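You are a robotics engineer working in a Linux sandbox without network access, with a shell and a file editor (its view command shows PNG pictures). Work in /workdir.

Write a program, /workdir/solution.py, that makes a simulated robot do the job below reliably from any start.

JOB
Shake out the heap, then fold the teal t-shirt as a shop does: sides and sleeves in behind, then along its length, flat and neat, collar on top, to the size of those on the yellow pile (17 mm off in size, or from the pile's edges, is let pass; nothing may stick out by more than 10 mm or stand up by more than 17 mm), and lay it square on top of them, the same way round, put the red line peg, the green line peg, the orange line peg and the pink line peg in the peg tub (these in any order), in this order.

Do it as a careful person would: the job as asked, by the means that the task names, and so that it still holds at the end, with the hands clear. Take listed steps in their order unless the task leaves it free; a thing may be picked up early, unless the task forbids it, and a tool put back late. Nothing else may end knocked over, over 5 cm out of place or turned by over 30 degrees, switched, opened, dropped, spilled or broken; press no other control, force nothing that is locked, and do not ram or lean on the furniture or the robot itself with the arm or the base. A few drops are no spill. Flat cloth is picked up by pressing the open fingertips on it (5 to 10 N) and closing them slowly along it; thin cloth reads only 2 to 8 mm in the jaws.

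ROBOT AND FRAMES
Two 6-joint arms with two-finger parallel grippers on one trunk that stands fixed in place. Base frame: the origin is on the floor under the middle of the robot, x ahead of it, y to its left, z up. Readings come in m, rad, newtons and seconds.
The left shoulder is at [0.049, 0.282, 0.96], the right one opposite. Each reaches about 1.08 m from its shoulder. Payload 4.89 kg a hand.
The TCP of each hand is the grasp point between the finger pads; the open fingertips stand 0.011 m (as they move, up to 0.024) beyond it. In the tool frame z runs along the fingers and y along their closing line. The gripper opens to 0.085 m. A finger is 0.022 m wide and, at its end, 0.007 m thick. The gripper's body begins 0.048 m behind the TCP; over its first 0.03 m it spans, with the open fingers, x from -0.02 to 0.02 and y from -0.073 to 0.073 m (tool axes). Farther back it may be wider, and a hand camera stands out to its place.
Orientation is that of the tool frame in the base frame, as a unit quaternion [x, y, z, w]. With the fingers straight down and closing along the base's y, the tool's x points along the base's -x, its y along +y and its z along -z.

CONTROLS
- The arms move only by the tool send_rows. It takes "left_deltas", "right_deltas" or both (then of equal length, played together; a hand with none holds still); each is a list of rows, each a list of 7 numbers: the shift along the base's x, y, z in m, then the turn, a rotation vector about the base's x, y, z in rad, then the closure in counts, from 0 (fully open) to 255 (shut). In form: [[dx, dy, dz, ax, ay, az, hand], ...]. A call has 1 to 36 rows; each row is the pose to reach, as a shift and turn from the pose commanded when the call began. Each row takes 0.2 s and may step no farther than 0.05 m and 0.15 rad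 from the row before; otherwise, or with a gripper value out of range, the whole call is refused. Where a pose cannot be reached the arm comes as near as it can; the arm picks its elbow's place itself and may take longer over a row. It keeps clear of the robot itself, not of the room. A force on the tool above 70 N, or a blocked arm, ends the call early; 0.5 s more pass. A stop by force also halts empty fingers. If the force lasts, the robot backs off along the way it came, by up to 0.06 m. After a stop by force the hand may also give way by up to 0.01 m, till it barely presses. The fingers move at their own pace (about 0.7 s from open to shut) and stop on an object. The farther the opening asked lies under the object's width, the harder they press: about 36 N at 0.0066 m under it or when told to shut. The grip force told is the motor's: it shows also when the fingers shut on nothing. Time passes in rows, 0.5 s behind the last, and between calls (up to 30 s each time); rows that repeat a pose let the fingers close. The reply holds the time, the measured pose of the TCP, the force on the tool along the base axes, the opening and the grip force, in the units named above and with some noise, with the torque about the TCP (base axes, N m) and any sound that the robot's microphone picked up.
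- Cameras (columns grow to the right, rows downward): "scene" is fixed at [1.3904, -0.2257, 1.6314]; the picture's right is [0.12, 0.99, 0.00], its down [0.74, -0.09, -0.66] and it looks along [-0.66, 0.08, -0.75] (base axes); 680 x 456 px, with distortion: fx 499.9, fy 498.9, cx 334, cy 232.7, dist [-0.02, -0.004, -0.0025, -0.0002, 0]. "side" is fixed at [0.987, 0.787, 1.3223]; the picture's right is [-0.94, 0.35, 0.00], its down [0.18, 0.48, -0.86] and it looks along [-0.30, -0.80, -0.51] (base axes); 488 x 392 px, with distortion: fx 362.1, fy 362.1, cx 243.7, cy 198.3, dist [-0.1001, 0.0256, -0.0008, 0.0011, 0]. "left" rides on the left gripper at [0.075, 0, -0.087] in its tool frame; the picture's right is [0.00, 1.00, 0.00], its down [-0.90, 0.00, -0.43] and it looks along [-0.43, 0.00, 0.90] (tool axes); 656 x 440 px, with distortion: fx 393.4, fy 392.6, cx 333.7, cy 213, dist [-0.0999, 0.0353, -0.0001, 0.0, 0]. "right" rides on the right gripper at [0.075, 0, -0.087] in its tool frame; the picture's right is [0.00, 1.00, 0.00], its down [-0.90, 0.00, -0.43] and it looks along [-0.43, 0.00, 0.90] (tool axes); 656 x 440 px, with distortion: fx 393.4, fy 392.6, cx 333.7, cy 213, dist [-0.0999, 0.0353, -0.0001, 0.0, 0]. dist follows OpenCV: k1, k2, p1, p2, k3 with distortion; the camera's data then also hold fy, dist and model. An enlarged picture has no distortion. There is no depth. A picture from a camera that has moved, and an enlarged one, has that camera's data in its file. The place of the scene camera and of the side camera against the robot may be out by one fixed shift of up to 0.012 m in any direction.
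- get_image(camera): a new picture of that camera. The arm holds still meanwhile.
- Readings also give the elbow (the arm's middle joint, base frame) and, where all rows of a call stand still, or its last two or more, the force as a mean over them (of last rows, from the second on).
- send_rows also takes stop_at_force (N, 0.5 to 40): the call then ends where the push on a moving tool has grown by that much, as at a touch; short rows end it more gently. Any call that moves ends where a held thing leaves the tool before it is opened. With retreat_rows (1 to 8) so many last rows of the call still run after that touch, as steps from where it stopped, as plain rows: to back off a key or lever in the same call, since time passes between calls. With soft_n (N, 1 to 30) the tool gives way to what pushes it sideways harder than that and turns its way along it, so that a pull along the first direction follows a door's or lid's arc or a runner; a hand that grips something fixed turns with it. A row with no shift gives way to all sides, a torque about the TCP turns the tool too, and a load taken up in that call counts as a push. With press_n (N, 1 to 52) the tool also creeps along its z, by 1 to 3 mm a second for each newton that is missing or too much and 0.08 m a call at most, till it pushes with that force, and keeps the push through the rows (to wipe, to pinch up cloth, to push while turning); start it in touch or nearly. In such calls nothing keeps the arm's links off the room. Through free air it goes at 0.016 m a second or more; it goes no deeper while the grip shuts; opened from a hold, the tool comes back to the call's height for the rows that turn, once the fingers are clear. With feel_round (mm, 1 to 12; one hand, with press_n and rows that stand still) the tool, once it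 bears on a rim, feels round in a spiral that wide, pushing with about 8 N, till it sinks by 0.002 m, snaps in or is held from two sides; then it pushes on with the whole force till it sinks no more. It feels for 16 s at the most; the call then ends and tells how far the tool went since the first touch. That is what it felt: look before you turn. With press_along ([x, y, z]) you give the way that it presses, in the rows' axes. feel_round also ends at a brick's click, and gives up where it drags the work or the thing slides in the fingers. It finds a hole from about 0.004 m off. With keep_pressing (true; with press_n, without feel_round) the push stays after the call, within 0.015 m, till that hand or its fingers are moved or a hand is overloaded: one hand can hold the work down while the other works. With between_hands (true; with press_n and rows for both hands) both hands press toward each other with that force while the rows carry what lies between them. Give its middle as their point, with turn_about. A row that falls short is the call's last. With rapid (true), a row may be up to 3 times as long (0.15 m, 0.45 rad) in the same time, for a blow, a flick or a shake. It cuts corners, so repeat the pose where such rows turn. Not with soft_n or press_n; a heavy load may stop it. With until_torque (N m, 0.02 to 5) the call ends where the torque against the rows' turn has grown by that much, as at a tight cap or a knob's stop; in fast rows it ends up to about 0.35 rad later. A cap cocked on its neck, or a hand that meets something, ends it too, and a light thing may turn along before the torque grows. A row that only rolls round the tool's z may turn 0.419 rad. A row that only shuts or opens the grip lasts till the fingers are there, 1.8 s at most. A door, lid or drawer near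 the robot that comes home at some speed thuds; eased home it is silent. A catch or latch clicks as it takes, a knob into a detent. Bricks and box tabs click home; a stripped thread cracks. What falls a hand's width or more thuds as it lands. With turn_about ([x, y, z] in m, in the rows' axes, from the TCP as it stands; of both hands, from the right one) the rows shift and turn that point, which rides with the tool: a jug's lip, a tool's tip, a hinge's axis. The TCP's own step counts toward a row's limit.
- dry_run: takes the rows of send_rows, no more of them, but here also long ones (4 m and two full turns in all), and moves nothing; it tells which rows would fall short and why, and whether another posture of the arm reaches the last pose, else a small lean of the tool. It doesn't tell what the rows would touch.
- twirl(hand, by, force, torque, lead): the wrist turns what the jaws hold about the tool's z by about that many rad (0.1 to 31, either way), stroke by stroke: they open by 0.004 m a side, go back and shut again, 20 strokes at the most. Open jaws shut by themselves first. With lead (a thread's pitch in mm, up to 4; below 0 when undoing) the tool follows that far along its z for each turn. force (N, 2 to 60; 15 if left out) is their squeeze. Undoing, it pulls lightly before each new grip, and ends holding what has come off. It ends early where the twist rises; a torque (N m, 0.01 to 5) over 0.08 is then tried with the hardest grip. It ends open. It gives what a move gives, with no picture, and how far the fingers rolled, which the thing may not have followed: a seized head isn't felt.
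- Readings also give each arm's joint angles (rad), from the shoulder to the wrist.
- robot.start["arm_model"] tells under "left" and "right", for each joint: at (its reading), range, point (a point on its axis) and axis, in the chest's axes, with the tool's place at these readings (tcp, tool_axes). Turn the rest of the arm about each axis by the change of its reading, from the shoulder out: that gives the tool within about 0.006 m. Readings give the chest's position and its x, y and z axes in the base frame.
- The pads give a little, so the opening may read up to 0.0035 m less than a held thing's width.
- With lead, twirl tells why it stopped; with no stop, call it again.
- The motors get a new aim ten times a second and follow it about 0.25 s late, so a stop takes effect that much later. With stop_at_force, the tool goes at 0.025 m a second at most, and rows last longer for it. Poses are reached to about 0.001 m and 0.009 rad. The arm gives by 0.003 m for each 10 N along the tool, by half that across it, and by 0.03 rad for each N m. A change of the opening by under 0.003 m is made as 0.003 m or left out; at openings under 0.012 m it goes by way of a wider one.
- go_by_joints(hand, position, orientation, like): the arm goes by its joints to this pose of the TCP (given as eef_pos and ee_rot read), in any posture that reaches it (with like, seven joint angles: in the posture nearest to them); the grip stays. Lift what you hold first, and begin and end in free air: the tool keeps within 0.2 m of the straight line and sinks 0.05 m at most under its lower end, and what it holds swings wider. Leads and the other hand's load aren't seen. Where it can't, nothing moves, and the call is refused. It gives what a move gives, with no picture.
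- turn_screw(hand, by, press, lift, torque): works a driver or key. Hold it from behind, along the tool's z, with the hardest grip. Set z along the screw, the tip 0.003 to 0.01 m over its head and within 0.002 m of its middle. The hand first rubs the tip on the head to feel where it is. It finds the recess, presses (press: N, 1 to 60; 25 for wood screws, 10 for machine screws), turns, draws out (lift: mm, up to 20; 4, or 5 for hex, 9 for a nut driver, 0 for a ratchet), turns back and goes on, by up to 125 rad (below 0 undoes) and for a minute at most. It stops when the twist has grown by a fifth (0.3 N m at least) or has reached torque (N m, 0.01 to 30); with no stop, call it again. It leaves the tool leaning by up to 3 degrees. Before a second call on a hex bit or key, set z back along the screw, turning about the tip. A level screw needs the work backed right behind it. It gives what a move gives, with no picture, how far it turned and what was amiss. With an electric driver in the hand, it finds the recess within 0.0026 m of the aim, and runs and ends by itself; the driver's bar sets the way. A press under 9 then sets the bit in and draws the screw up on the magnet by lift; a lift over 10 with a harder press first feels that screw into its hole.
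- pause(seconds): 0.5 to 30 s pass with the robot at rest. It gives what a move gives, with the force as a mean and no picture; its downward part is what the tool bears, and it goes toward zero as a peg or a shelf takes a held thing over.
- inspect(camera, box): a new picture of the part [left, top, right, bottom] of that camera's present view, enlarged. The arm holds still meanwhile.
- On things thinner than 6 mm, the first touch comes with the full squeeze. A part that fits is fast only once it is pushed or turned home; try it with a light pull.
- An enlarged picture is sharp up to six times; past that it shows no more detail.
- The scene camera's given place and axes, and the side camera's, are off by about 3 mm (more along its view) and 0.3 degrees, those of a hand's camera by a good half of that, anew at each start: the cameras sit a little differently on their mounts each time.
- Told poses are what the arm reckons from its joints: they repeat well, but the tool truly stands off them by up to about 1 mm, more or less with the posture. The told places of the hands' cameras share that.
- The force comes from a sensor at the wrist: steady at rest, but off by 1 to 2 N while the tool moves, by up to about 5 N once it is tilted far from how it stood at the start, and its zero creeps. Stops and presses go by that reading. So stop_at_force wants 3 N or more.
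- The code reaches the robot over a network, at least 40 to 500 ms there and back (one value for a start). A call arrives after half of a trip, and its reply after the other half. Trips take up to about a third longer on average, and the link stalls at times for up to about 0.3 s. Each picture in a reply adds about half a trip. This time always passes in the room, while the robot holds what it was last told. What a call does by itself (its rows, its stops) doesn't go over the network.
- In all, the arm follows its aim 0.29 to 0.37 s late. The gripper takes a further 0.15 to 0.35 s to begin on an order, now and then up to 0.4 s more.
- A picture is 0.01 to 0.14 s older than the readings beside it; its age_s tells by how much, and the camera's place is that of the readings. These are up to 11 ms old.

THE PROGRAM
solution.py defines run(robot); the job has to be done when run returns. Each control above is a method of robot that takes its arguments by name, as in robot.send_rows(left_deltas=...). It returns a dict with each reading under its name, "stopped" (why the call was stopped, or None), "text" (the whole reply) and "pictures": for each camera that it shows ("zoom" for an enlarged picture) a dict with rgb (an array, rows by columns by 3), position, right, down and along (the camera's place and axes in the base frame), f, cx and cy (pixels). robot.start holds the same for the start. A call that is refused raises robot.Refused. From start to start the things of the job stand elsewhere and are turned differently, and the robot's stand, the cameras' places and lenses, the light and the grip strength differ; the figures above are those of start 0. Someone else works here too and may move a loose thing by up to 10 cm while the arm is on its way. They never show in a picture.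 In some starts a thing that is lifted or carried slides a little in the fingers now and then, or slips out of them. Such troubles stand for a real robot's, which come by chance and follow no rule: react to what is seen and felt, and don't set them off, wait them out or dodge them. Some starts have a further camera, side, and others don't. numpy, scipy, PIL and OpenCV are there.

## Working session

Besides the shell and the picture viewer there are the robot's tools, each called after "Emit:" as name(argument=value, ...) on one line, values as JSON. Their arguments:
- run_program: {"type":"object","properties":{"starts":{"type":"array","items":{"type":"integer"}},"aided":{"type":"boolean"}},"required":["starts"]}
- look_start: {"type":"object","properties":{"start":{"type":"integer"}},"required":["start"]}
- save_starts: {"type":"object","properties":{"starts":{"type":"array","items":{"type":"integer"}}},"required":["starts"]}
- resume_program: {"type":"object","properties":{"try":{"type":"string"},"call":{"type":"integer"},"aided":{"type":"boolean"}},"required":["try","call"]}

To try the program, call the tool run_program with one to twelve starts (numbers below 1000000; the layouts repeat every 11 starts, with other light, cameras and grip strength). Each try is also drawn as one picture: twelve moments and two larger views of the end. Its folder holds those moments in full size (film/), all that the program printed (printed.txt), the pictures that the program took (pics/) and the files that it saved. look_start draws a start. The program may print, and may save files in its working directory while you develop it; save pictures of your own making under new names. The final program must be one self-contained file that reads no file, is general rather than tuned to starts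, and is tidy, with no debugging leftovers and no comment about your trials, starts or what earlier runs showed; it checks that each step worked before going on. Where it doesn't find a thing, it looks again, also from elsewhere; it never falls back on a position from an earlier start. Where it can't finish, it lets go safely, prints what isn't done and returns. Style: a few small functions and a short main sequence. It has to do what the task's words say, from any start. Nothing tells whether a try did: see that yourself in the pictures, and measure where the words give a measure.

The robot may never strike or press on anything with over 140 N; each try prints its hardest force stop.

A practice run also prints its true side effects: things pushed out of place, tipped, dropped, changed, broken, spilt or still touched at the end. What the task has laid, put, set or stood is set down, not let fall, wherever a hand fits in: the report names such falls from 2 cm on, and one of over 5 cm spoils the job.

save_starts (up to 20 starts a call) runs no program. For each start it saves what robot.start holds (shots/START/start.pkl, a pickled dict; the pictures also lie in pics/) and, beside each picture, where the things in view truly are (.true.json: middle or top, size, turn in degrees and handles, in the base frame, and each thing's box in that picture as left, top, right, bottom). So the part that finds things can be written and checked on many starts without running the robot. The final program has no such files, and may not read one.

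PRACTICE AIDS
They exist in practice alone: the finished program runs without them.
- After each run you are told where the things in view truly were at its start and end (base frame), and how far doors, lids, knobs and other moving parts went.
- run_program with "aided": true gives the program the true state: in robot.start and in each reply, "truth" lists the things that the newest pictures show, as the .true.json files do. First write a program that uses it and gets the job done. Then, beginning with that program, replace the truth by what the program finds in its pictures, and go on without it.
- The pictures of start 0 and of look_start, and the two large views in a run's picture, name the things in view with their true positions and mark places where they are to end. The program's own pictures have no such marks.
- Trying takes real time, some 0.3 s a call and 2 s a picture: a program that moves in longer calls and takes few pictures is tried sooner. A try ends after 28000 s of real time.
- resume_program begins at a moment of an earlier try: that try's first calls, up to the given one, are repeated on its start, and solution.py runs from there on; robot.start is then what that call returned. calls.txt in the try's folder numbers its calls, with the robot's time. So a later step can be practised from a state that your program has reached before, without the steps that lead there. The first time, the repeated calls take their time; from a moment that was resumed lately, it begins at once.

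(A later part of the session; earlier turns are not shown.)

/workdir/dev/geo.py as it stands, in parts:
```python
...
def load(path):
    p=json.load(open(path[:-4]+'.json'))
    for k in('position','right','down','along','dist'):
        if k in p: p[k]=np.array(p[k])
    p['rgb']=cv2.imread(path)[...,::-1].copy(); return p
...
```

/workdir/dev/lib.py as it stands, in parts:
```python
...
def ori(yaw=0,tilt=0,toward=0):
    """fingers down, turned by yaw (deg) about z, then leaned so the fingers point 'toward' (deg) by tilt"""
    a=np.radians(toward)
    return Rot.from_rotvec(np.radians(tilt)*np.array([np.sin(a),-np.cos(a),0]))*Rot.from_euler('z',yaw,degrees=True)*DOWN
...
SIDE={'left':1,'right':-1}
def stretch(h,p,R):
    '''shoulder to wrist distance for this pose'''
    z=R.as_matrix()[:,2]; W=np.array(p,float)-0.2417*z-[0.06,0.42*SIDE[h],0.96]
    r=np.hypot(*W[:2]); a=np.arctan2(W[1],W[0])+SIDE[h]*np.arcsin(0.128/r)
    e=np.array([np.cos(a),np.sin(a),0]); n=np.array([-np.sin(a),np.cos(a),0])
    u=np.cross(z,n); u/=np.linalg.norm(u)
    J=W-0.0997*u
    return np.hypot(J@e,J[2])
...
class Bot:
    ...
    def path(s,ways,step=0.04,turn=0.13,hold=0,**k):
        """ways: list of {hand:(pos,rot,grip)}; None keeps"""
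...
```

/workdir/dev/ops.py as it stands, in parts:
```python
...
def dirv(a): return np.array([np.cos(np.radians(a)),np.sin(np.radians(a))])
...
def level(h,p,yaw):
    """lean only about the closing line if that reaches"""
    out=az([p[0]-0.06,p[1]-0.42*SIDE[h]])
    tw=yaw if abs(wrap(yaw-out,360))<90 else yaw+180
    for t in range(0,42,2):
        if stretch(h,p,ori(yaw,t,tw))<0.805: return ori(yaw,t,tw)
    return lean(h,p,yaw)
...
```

View /workdir/v/b.png

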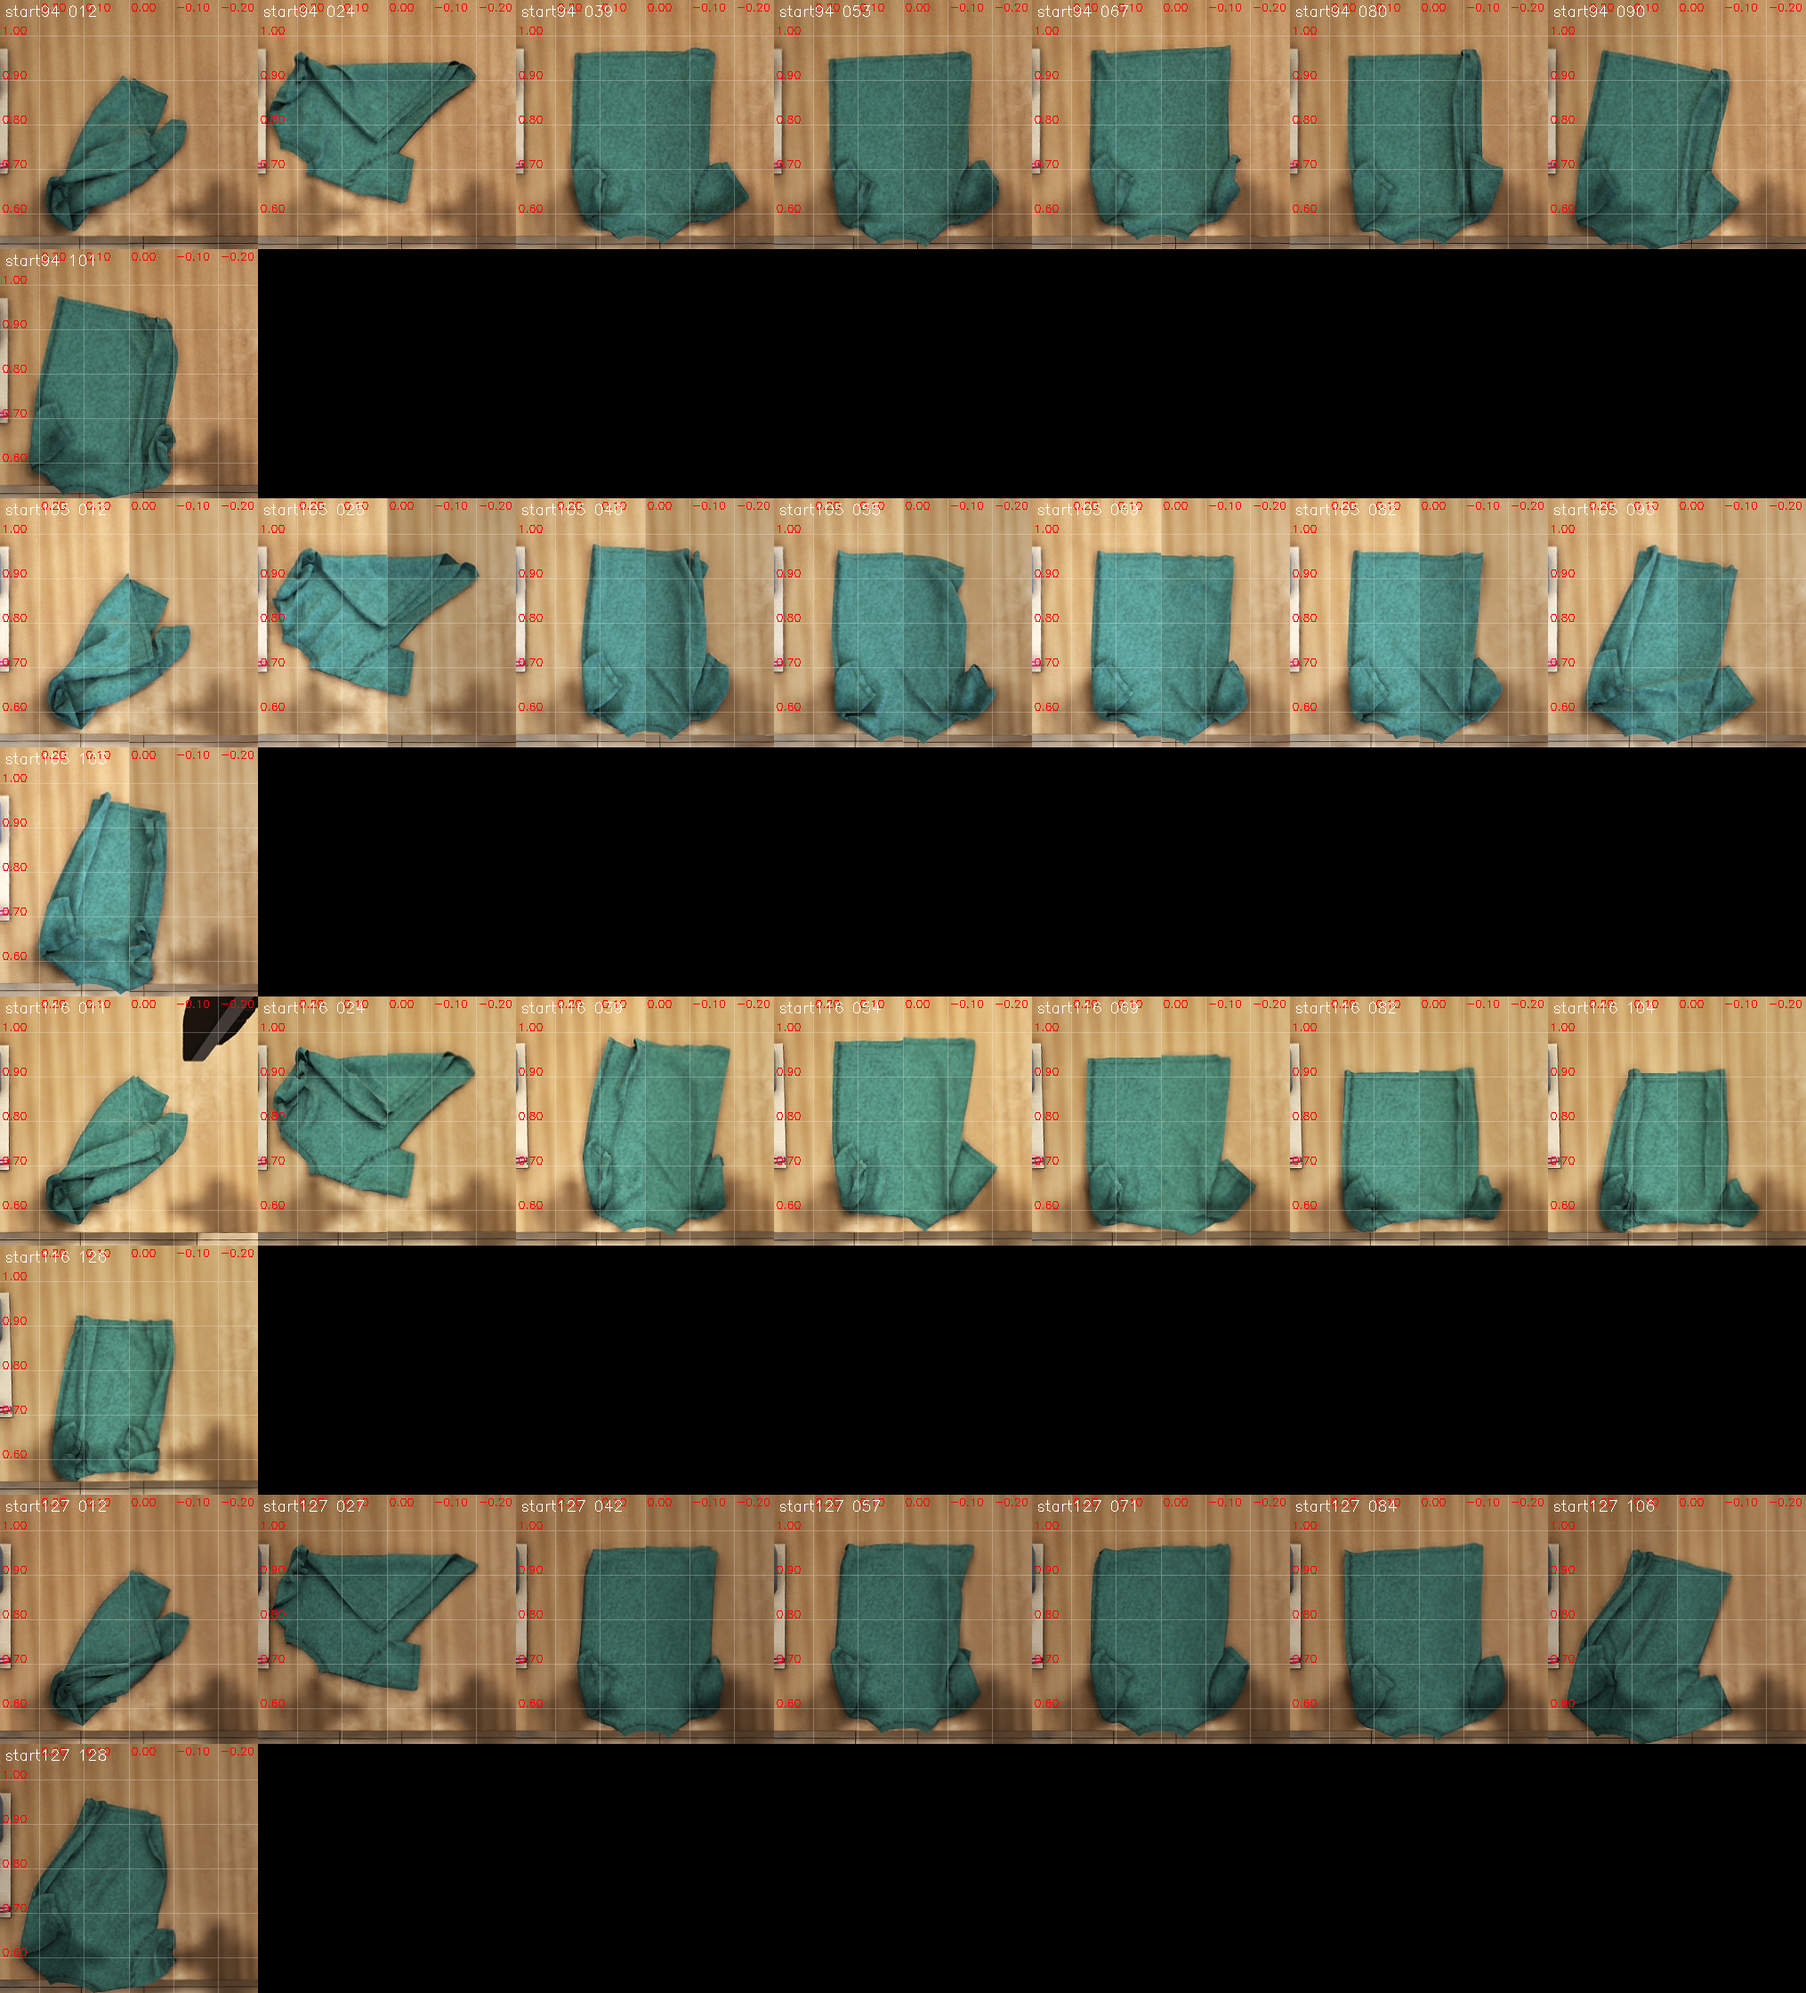

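View /workdir/v/a.png

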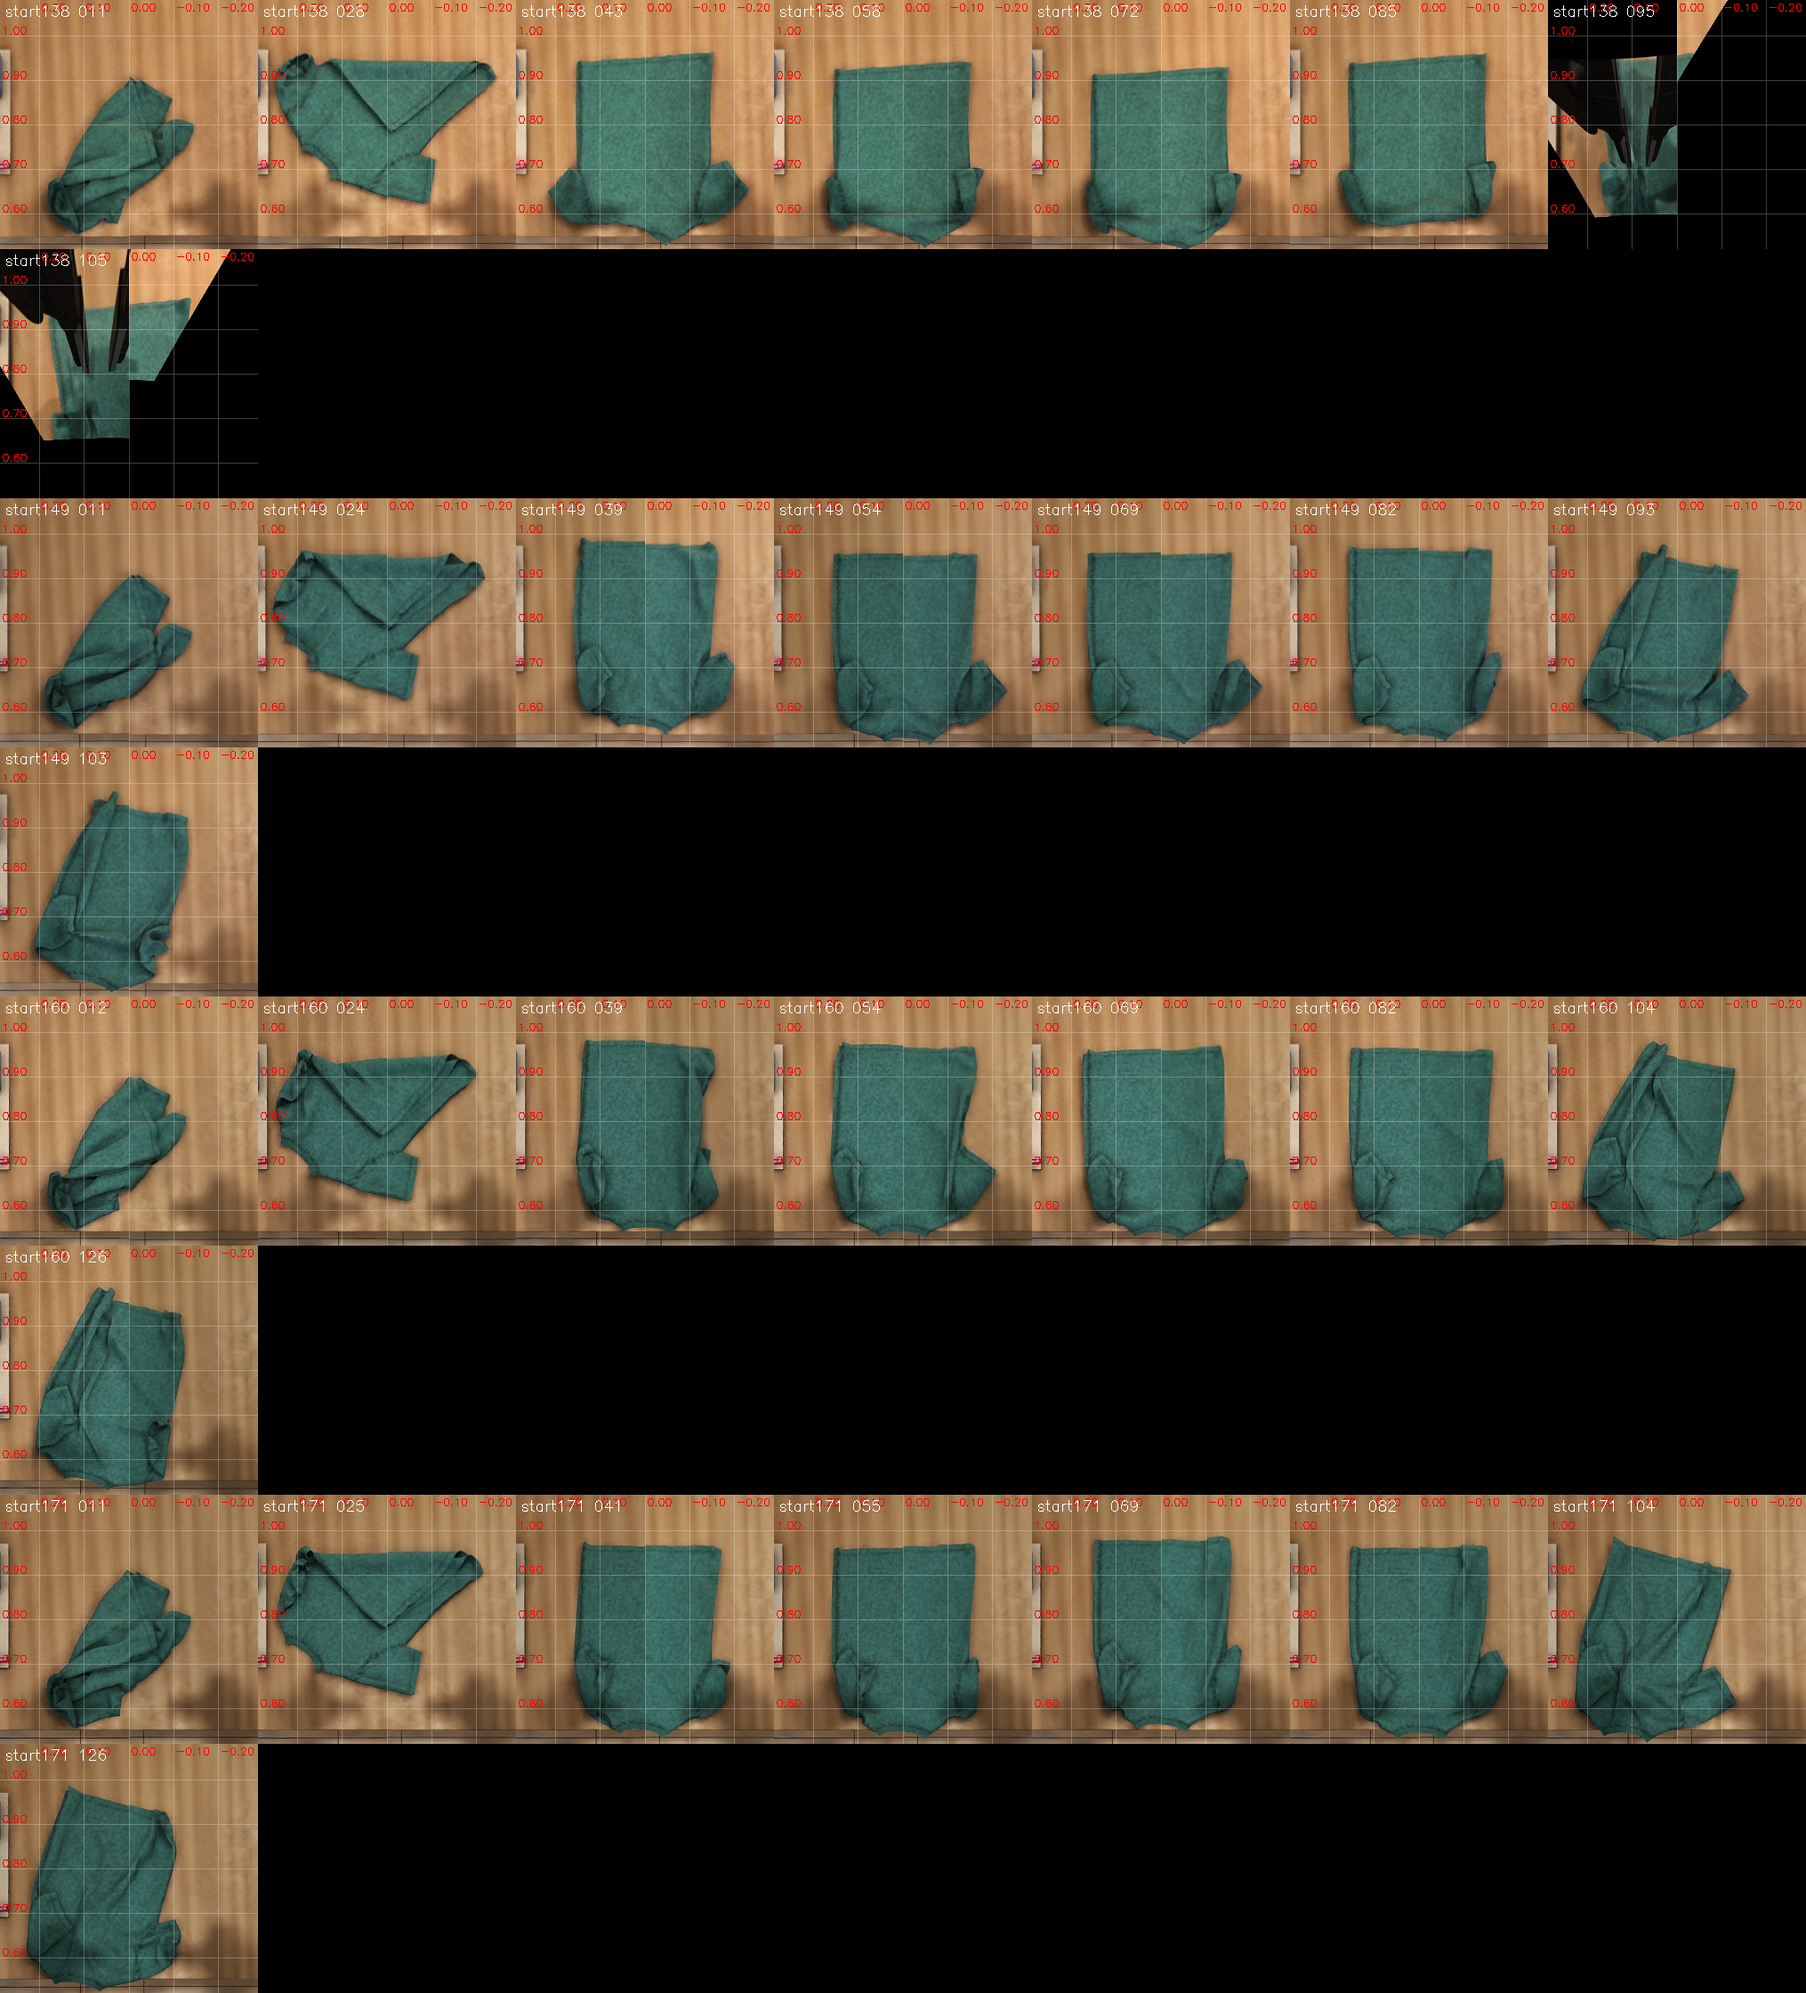

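```bash
cd /workdir; grep -h DRY runs/007_start*/log.txt | sed "s/'truth.*//" | cut -c1-400 | sort | uniq -c; grep -h 'stop=' runs/007_start*/log.txt | grep -v 'stop=None' | cut -c1-260; grep -h -i 'unreach' runs/007_start*/log.txt | head; tail -22 runs/007_start138/log.txt | grep -v '^pic' | cut -c1-200; python3 - <<'E'
import pickle
s=pickle.load(open('shots/0/start.pkl','rb')); import pprint; pprint.pprint(s['arm_model'],width=200)
E
```

```text
     22 DRY {'stopped': None, 'text': 'every row is in reach', 'every row is in reach': '', 
      1 DRY {'stopped': None, 'text': 'left hand would fall short: row 1, 4, 5 (row 1: the arm would meet the other arm; short by 0.255 m and 0.332 rad; no clear posture reaches the last pose from here)\nright hand would fall short: row 4, 5 (row 4: the arm would meet the other arm; short by 0.004 m and 0.0 rad; another posture of the arm reaches the last pose)', 'left hand would fall short': 'row 1, 4, 5
      1 DRY {'stopped': None, 'text': 'right hand would fall short: row 2 (row 2: the arm would meet the other arm; short by 0.007 m and 0.209 rad; another posture of the arm reaches the last pose)', 'right hand would fall short': 'row 2 (row 2: the arm would meet the other arm; short by 0.007 m and 0.209 rad; another posture of the arm reaches the last pose)', 
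[t=203.5 dt=1.4 real=7.7] L [0.667 0.1   0.772] w=0.0036 F=[0.6, 1.6, 0.8] R [0.909 0.129 0.781] w=0.0000 F=[2.6, -1.6, 0.3] stop=stopped in row 4 (right hand): the held thing left the tool;
[t=178.1 dt=1.8 real=11.0] L [0.59  0.113 0.782] w=0.0300 F=[1.4, 1.3, 0.7] R [ 0.591 -0.112  0.782] w=0.0304 F=[2.6, -2.7, 0.2] stop=None
[t=182.1 dt=4.0 real=9.8] L [0.629 0.124 1.22 ] w=0.0848 F=[0.2, 0.9, -0.4] R [ 0.628 -0.125  1.22 ] w=0.0852 F=[0.8, 0.0, -0.1] stop=None
[t=186.1 dt=4.0 real=5.6] L [0.668 0.102 0.77 ] w=0.0355 F=[1.0, 1.6, 6.4] R [0.911 0.136 0.773] w=0.0355 F=[1.8, -1.0, 2.9] stop=None
[t=202.1 dt=16.0 real=99.4] L [0.667 0.102 0.771] w=0.0036 F=[2.3, 2.0, 7.4] R [0.917 0.141 0.767] w=0.0040 F=[0.3, 0.6, 11.1] stop=None
DRY {'stopped': None, 'text': 'right hand would fall short: row 2 (row 2: the arm would meet the other arm; short by 0.007 m and 0.209 rad; another posture of the arm reaches the last pose)', 'right h
[t=203.5 dt=1.4 real=7.7] L [0.667 0.1   0.772] w=0.0036 F=[0.6, 1.6, 0.8] R [0.909 0.129 0.781] w=0.0000 F=[2.6, -1.6, 0.3] stop=stopped in row 4 (right hand): the held thing left the tool;
[t=205.3 dt=1.8 real=8.4] L [0.666 0.093 0.777] w=0.0216 F=[0.8, 1.2, -0.2] R [0.909 0.121 0.787] w=0.0221 F=[2.2, -1.9, -0.4] stop=None
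[t=206.3 dt=1.0 real=4.5] L [0.667 0.089 0.787] w=0.0216 F=[0.7, 1.3, -0.3] R [0.909 0.111 0.807] w=0.0221 F=[2.6, -1.4, -0.4] stop=None
[t=207.3 dt=1.0 real=3.9] L [0.667 0.089 0.81 ] w=0.0216 F=[0.7, 1.6, -0.4] R [0.9   0.11  0.828] w=0.0221 F=[1.8, -0.9, 0.7] stop=None
[t=209.6 dt=2.3 real=1.5] L [0.67  0.087 0.81 ] w=0.0788 F=[0.5, 1.1, 0.1] R [0.873 0.077 0.828] w=0.0780 F=[2.1, -1.4, 0.6] stop=None
[t=212.5 dt=2.9 real=3.1] L [0.672 0.086 0.803] w=0.0000 F=[0.9, 1.5, -0.2] R [0.876 0.08  0.821] w=0.0000 F=[2.0, -2.3, 0.9] stop=None
DRY {'stopped': None, 'text': 'left hand would fall short: row 1, 4, 5 (row 1: the arm would meet the other arm; short by 0.255 m and 0.332 rad; no clear posture reaches the last pose from here)\nrigh
[t=213.9 dt=1.4 real=2.7] L [0.715 0.05  0.798] w=0.0000 F=[-7.5, -2.1, 1.4] R [0.842 0.035 0.811] w=0.0000 F=[10.2, 2.0, -0.7] stop=None
[t=215.7 dt=1.8 real=3.0] L [0.716 0.061 0.803] w=0.0216 F=[-3.9, 0.8, -2.0] R [0.84  0.042 0.819] w=0.0221 F=[6.3, -1.4, 2.0] stop=None
[t=217.0 dt=1.3 real=1.2] L [0.715 0.081 0.842] w=0.0221 F=[-4.2, 0.4, -3.0] R [0.84  0.062 0.858] w=0.0221 F=[6.0, -0.9, 2.6] stop=None
[t=218.0 dt=1.0 real=1.0] L [0.71  0.079 0.848] w=0.0221 F=[-22.5, 0.6, -2.8] R [0.829 0.06  0.859] w=0.0221 F=[25.3, -0.8, 3.6] stop=None
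{'left': {'at': [0.07941, -0.06493, 0.0, 1.87187, 1.80746, 1.5708, 0.07959],
          'axis': [[0.0, 0.0, -1.0], [0.0793, 0.9968, 0.0], [0.0, 0.0, 0.0], [0.0793, 0.9968, 0.0], [-0.0793, -0.9968, 0.0], [0.9968, -0.0793, 0.0005], [-0.0005, 0.0001, 1.0]],
          'point': [[0.06, 0.42, 0.0], [0.0491, 0.2824, 0.0], [0.0491, 0.2824, 0.0], [0.032, 0.4152, 0.4241], [0.4119, 0.385, 0.3324], [0.4018, 0.2584, 0.3324], [0.5016, 0.2504, 0.2325]],
          'range': [[-2.96706, 2.96706], [-1.65806, 1.95477], [0.0, 0.0], [0.03491, 2.86234], [-1.15192, 4.76475], [-2.96706, 2.96706], [-3.05433, 3.05433]],
          'slides': [False, False, False, False, False, False, False],
          'tcp': [0.5016, 0.2504, 0.0904],
          'tool_axes': [[-1.0, -0.0001, -0.0005], [-0.0001, 1.0, -0.0001], [0.0005, -0.0001, -1.0]]},
 'right': {'at': [0.16546, 0.03368, 0.0, 1.82788, 1.86279, 1.5701, 0.1672],
           'axis': [[0.0, 0.0, 1.0], [-0.1648, 0.9863, 0.0], [0.0, 0.0, 0.0], [-0.1648, 0.9863, 0.0], [0.1648, -0.9863, 0.0], [-0.9863, -0.1648, -0.0012], [0.0011, 0.0009, -1.0]],
           'point': [[0.06, -0.42, 0.0], [0.0373, -0.2839, 0.0], [0.0373, -0.2839, 0.0], [0.073, -0.4107, 0.4248], [0.4434, -0.3489, 0.3124], [0.4225, -0.2236, 0.3124], [0.5212, -0.207, 0.2125]],
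           'range': [[-2.96706, 2.96706], [-1.65806, 1.95477], [0.0, 0.0], [0.03491, 2.86234], [-1.15192, 4.76475], [-2.96706, 2.96706], [-3.05433, 3.05433]],
           'slides': [False, False, False, False, False, False, False],
           'tcp': [0.5214, -0.2069, 0.0704],
           'tool_axes': [[-1.0, 0.0018, -0.0011], [0.0018, 1.0, 0.0009], [0.0011, 0.0009, -1.0]]}}
```

```bash
cd /workdir; cat > dev/kin.py <<'E'
from ops import *
def links(h,p,R):
    """capsules (a,b,r) of an arm, elbow up"""
    s=SIDE[h]; M=R.as_matrix(); z=M[:,2]; p=np.array(p,float); B=np.array([0.06,0.42*s,0.96])
    W=p-0.2417*z; w=W-B
    r=np.hypot(*w[:2]); a=np.arctan2(w[1],w[0])+s*np.arcsin(0.128/r)
    e=np.array([np.cos(a),np.sin(a),0]); n=np.array([-np.sin(a),np.cos(a),0]); up=np.array([0,0,1.])
    u=np.cross(z,n); u/=np.linalg.norm(u)
    J=W-0.0997*u; x,y=(J-B)@e,(J-B)[2]; d=np.hypot(x,y)
    c=np.clip((0.425**2+d*d-0.392**2)/(2*0.425*d),-1,1); q=np.arctan2(y,x)+np.arccos(c)
    E=B+0.425*(np.cos(q)*e+np.sin(q)*up); F=B+x*e+y*up
    return [(B-s*0.138*n,E-s*0.138*n,0.06),(E,F,0.05),(F,J,0.05),(J,W+0.04*u,0.05),(W-0.05*z,p-0.09*z,0.045),(p-0.07*z+0.05*M[:,1],p-0.07*z-0.05*M[:,1],0.022),(p-0.09*z,p-0.095*z+0.075*M[:,0],0.025)],d
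def segd(a,b,c,d):
    t=np.linspace(0,1,15)[:,None]; P=a+(b-a)*t; v=d-c
    s=np.clip((P-c)@v/(v@v),0,1)[:,None]
    return np.linalg.norm(P-(c+s*v),axis=1).min()
def gap(L,R,who=False):
    A,_=links('left',*L); B,_=links('right',*R)
    g=min((segd(a,b,c,d)-r-q,i,j) for i,(a,b,r) in enumerate(A) for j,(c,d,q) in enumerate(B))
    return g if who else g[0]
E
python3 - <<'E'
import sys; sys.path.insert(0,'/workdir/dev')
from kin import *
print(links('left',[0.5016,0.2504,1.0504],ori())[0][1:4])
print('72 ok',gap(([0.864,0.043,0.78],ori()),([0.585,0.017,0.78],ori()),1))
print('72 blocked',gap(([0.863,0.02,0.856],ori()),([0.586,-0.012,0.91],ori()),1))
print('138',gap(([0.667,0.1,0.772],ori(0,15,0)),([0.909,0.129,0.781],level('right',[0.909,0.129,0.781],0)),1))
# in-line pinch 0.15 apart: far=right
for far in ('right','left'):
  near='left' if far=='right' else 'right'
  for ang in (0,16,30):
    for y in (-0.25,0,0.15,0.35):
      v=dirv(-ang*SIDE[near]); c=np.array([0.78,y]); pf=[*(c+0.075*v),0.77]; pn=[*(c-0.075*v),0.77]
      yaw=-ang*SIDE[near]
      Rf=level(far,pf,yaw+180*0); o=[]
      tf=np.degrees(np.arccos(-Rf.as_matrix()[2,2]))
      Rf=Rf*Rot.from_euler('z',180,degrees=True)
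      for t in (0,15,30,45,60):
        o.append((round(gap(*[{far:(pf,Rf),near:(pn,ori(yaw,t,yaw))}[h] for h in('left','right')]),3),round(stretch(near,pn,ori(yaw,t,yaw)),2)))
      print(far,ang,y,'far tilt',round(tf),round(stretch(far,pf,Rf),2),[(float(a),float(b)) for a,b in o])
E
```

```text
[(array([0.03479434, 0.42234295, 1.38424543]), array([0.41417491, 0.38707825, 1.2921    ]), 0.05), (array([0.41417491, 0.38707825, 1.2921    ]), array([0.40232795, 0.25962767, 1.2921    ]), 0.05), (array([0.40232795, 0.25962767, 1.2921    ]), array([0.54142831, 0.24669782, 1.2921    ]), 0.05)]
72 ok (np.float64(0.05276032629749408), 2, 3)
72 blocked (np.float64(0.06265890645238659), 2, 3)
138 (np.float64(-0.02860637535185863), 4, 2)
right 0 -0.25 far tilt 0 0.71 [(-0.08, 0.82), (-0.016, 0.78), (0.042, 0.75), (0.08, 0.73), (0.13, 0.74)]
right 0 0 far tilt 0 0.79 [(-0.074, 0.66), (-0.015, 0.61), (0.047, 0.57), (0.107, 0.55), (0.132, 0.56)]
right 0 0.15 far tilt 22 0.8 [(-0.08, 0.59), (-0.044, 0.53), (-0.015, 0.49), (0.028, 0.47), (0.067, 0.47)]
right 0 0.35 far tilt 58 0.85 [(0.003, 0.54), (0.018, 0.48), (0.033, 0.43), (0.046, 0.4), (0.052, 0.4)]<stdin>:15: RuntimeWarning: invalid value encountered in arccos
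Traceback (most recent call last):
  File "<stdin>", line 19, in <module>
ValueError: cannot convert float NaN to integer
```

```bash
cd /workdir; cat > dev/b2.py <<'E'
"""pose = [x,y,z (closed fingertips), yaw, lean x, lean y (deg), opening]"""
import time, os, itertools, numpy as np, cv2
from scipy.spatial.transform import Rotation as Rot
from lib import log,startno
SIDE={'left':1,'right':-1}
T=0.74; TIP=0.024; UP=np.array([0,0,1.])
DOWN=Rot.from_quat([0,1,0,0])
def az(d): return np.degrees(np.arctan2(d[1],d[0]))
def wrap(a,m=180): return (a+m/2)%m-m/2
def unit(d): d=np.array(d,float); return d/np.linalg.norm(d)
def dirv(a): return np.array([np.cos(np.radians(a)),np.sin(np.radians(a))])
def pose(xy,z,yaw=0,lean=(0,0),w=0.0): return np.array([*xy[:2],z,yaw,*lean,w],float)
def rotation(q): return Rot.from_rotvec([q[5],-q[4],0],degrees=True)*Rot.from_euler('z',q[3],degrees=True)*DOWN
def tcp(q): return q[:3]-TIP*rotation(q).as_matrix()[:,2]
def sink(q):
    """how far the lowest finger corner lies under the pose's point"""
    M=rotation(q).as_matrix(); w=q[6]
    return 0.013*(w/0.085)**2.7*M[2,2]+abs(M[2,1])*(w/2+0.004)+abs(M[2,0])*0.011
def arm(h,q):
    """balls (x,y,z,r) along the arm, and its strain: over 0 where the pose is out of reach"""
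    s=SIDE[h]; M=rotation(q).as_matrix(); x,y,z=M.T; p=q[:3]-TIP*z; B=np.array([0.06,0.42*s,0.96])
    W=p-0.2417*z; w=W-B; a=np.arctan2(w[1],w[0])+s*np.arcsin(0.128/np.hypot(*w[:2]))
    e=np.array([np.cos(a),np.sin(a),0]); n=np.array([-e[1],e[0],0]); u=unit(np.cross(z,n))
    J=W-0.0997*u; F=J-((J-B)@n)*n; d=np.linalg.norm(F-B)
    el=np.arcsin((F-B)[2]/d)+np.arccos(min(1,(0.425**2+d*d-0.392**2)/(0.85*d)))
    E=B+0.425*(np.cos(el)*e+np.sin(el)*UP)
    parts=[(B-s*0.138*n,E-s*0.138*n,0.06,6),(E,F,0.052,10),(F,J,0.052,4),(J,W+0.02*u,0.052,4),(W-0.03*z,p-0.1*z,0.048,6),(p-0.07*z+0.045*y,p-0.07*z-0.045*y,0.024,4),(p-0.09*z,p-0.095*z+0.075*x,0.027,3)]
    balls=np.vstack([np.c_[np.linspace(a,b,k),np.full(k,r)] for a,b,r,k in parts])
    strain=max(d-0.803,(x@u-np.cos(np.radians(14))),T+0.008-(balls[-13:,2]-balls[-13:,3]).min())
    return balls,strain
def gap(A,B): return (np.linalg.norm(A[:,None,:3]-B[None,:,:3],axis=2)-A[:,None,3]-B[None,:,3]).min()
def heading(h,xy): return az([xy[0]-0.06,xy[1]-0.42*SIDE[h]])+8*SIDE[h]
def choose(paths,closing,clear=0.025,like=None):
    """paths {hand:[xyz..]}, closing {hand:[azimuths allowed]} -> {hand:(yaw,lean)} that stays clear on the whole path"""
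    opts={}
    for h,pts in paths.items():
        opts[h]=[]; mid=heading(h,np.mean(pts,0))
        for k,c in enumerate(closing[h]):
            for side,t in itertools.product((-90,90),range(-60,61,10)):
                yaw=mid+wrap(c+side-mid,360); lean=t*dirv(yaw)
                A=[arm(h,pose(p,p[2],yaw,lean)) for p in pts]
                if max(a[1] for a in A)<=0: opts[h].append((abs(t)**1.5+30*k+0.2*abs(yaw-(like[h] if like else mid)),yaw,lean,[a[0] for a in A]))
    best=None
    for combo in sorted(itertools.product(*opts.values()),key=lambda c:sum(o[0] for o in c)):
        if len(combo)==1 or min(gap(a,b) for a,b in zip(combo[0][3],combo[1][3]))>clear:
            return {h:(o[1],o[2]) for h,o in zip(opts,combo)},sum(o[0] for o in combo)
    return None,1e9
E
python3 - <<'E'
import sys,time; sys.path.insert(0,'/workdir/dev')
from b2 import *
def show(r):
    return {h:(round(v[0]),np.round(v[1]).tolist()) for h,v in r[0].items()} if r[0] else None
for xc in (0.78,0.68):
 for far in ('right','left'):
  near='left' if far=='right' else 'right'
  for ang in (0,16):
    for yc in (-0.05,0.05,0.16):
      v=dirv(-ang*SIDE[near]); u=np.array([-v[1],v[0]]); c=np.array([xc,yc]); t=time.time()
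      P={h:[[*(c+u*s+k*0.075*v),0.745] for s in (-0.19,0,0.19)] for h,k in((far,1),(near,-1))}
      print(xc,far,ang,yc,show(choose(P,{h:[az(u)] for h in P})),'|',show(choose(P,{h:[az(v)] for h in P})),round(time.time()-t,1))
E
```

```text
0.78 right 0 -0.05 None | {'right': (90, [0.0, 30.0]), 'left': (-90, [0.0, -10.0])} 0.1
0.78 right 0 0.05 None | None 0.1
0.78 right 0 0.16 None | None 0.1
0.78 right 16 -0.05 None | {'right': (74, [8.0, 29.0]), 'left': (-106, [-0.0, -0.0])} 0.1
0.78 right 16 0.05 None | None 0.1
0.78 right 16 0.16 None | None 0.1
0.78 left 0 -0.05 None | None 0.1
0.78 left 0 0.05 None | {'left': (-90, [0.0, -30.0]), 'right': (90, [0.0, 10.0])} 0.1
0.78 left 0 0.16 None | {'left': (-90, [0.0, -10.0]), 'right': (90, [0.0, 40.0])} 0.1
0.78 left 16 -0.05 None | None 0.1
0.78 left 16 0.05 None | {'left': (-74, [8.0, -29.0]), 'right': (106, [-0.0, 0.0])} 0.1
0.78 left 16 0.16 None | {'left': (-74, [6.0, -19.0]), 'right': (106, [-6.0, 19.0])} 0.1
0.68 right 0 -0.05 {'right': (0, [0.0, -0.0]), 'left': (0, [30.0, 0.0])} | {'right': (90, [0.0, 10.0]), 'left': (-90, [0.0, -20.0])} 0.1
0.68 right 0 0.05 None | {'right': (90, [0.0, 20.0]), 'left': (-90, [0.0, -10.0])} 0.1
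0.68 right 0 0.16 None | None 0.1
0.68 right 16 -0.05 {'right': (-16, [10.0, -3.0]), 'left': (-16, [29.0, -8.0])} | {'right': (74, [3.0, 10.0]), 'left': (-106, [-6.0, -19.0])} 0.1
0.68 right 16 0.05 None | {'right': (74, [6.0, 19.0]), 'left': (-106, [-3.0, -10.0])} 0.1
0.68 right 16 0.16 None | {'right': (-106, [14.0, 48.0]), 'left': (74, [0.0, 0.0])} 0.1
0.68 left 0 -0.05 None | {'left': (-90, [0.0, -20.0]), 'right': (90, [0.0, 10.0])} 0.1
0.68 left 0 0.05 {'left': (0, [0.0, 0.0]), 'right': (0, [30.0, -0.0])} | {'left': (-90, [0.0, -10.0]), 'right': (90, [0.0, 20.0])} 0.1
0.68 left 0 0.16 {'left': (0, [-10.0, -0.0]), 'right': (0, [20.0, 0.0])} | {'left': (-90, [0.0, -20.0]), 'right': (90, [-0.0, 20.0])} 0.1
0.68 left 16 -0.05 None | {'left': (-74, [6.0, -19.0]), 'right': (106, [-3.0, 10.0])} 0.1
0.68 left 16 0.05 {'left': (16, [10.0, 3.0]), 'right': (16, [29.0, 8.0])} | {'left': (-74, [3.0, -10.0]), 'right': (106, [-6.0, 19.0])} 0.1
0.68 left 16 0.16 {'left': (16, [-10.0, -3.0]), 'right': (16, [10.0, 3.0])} | {'left': (-74, [3.0, -10.0]), 'right': (106, [-6.0, 19.0])} 0.1
```

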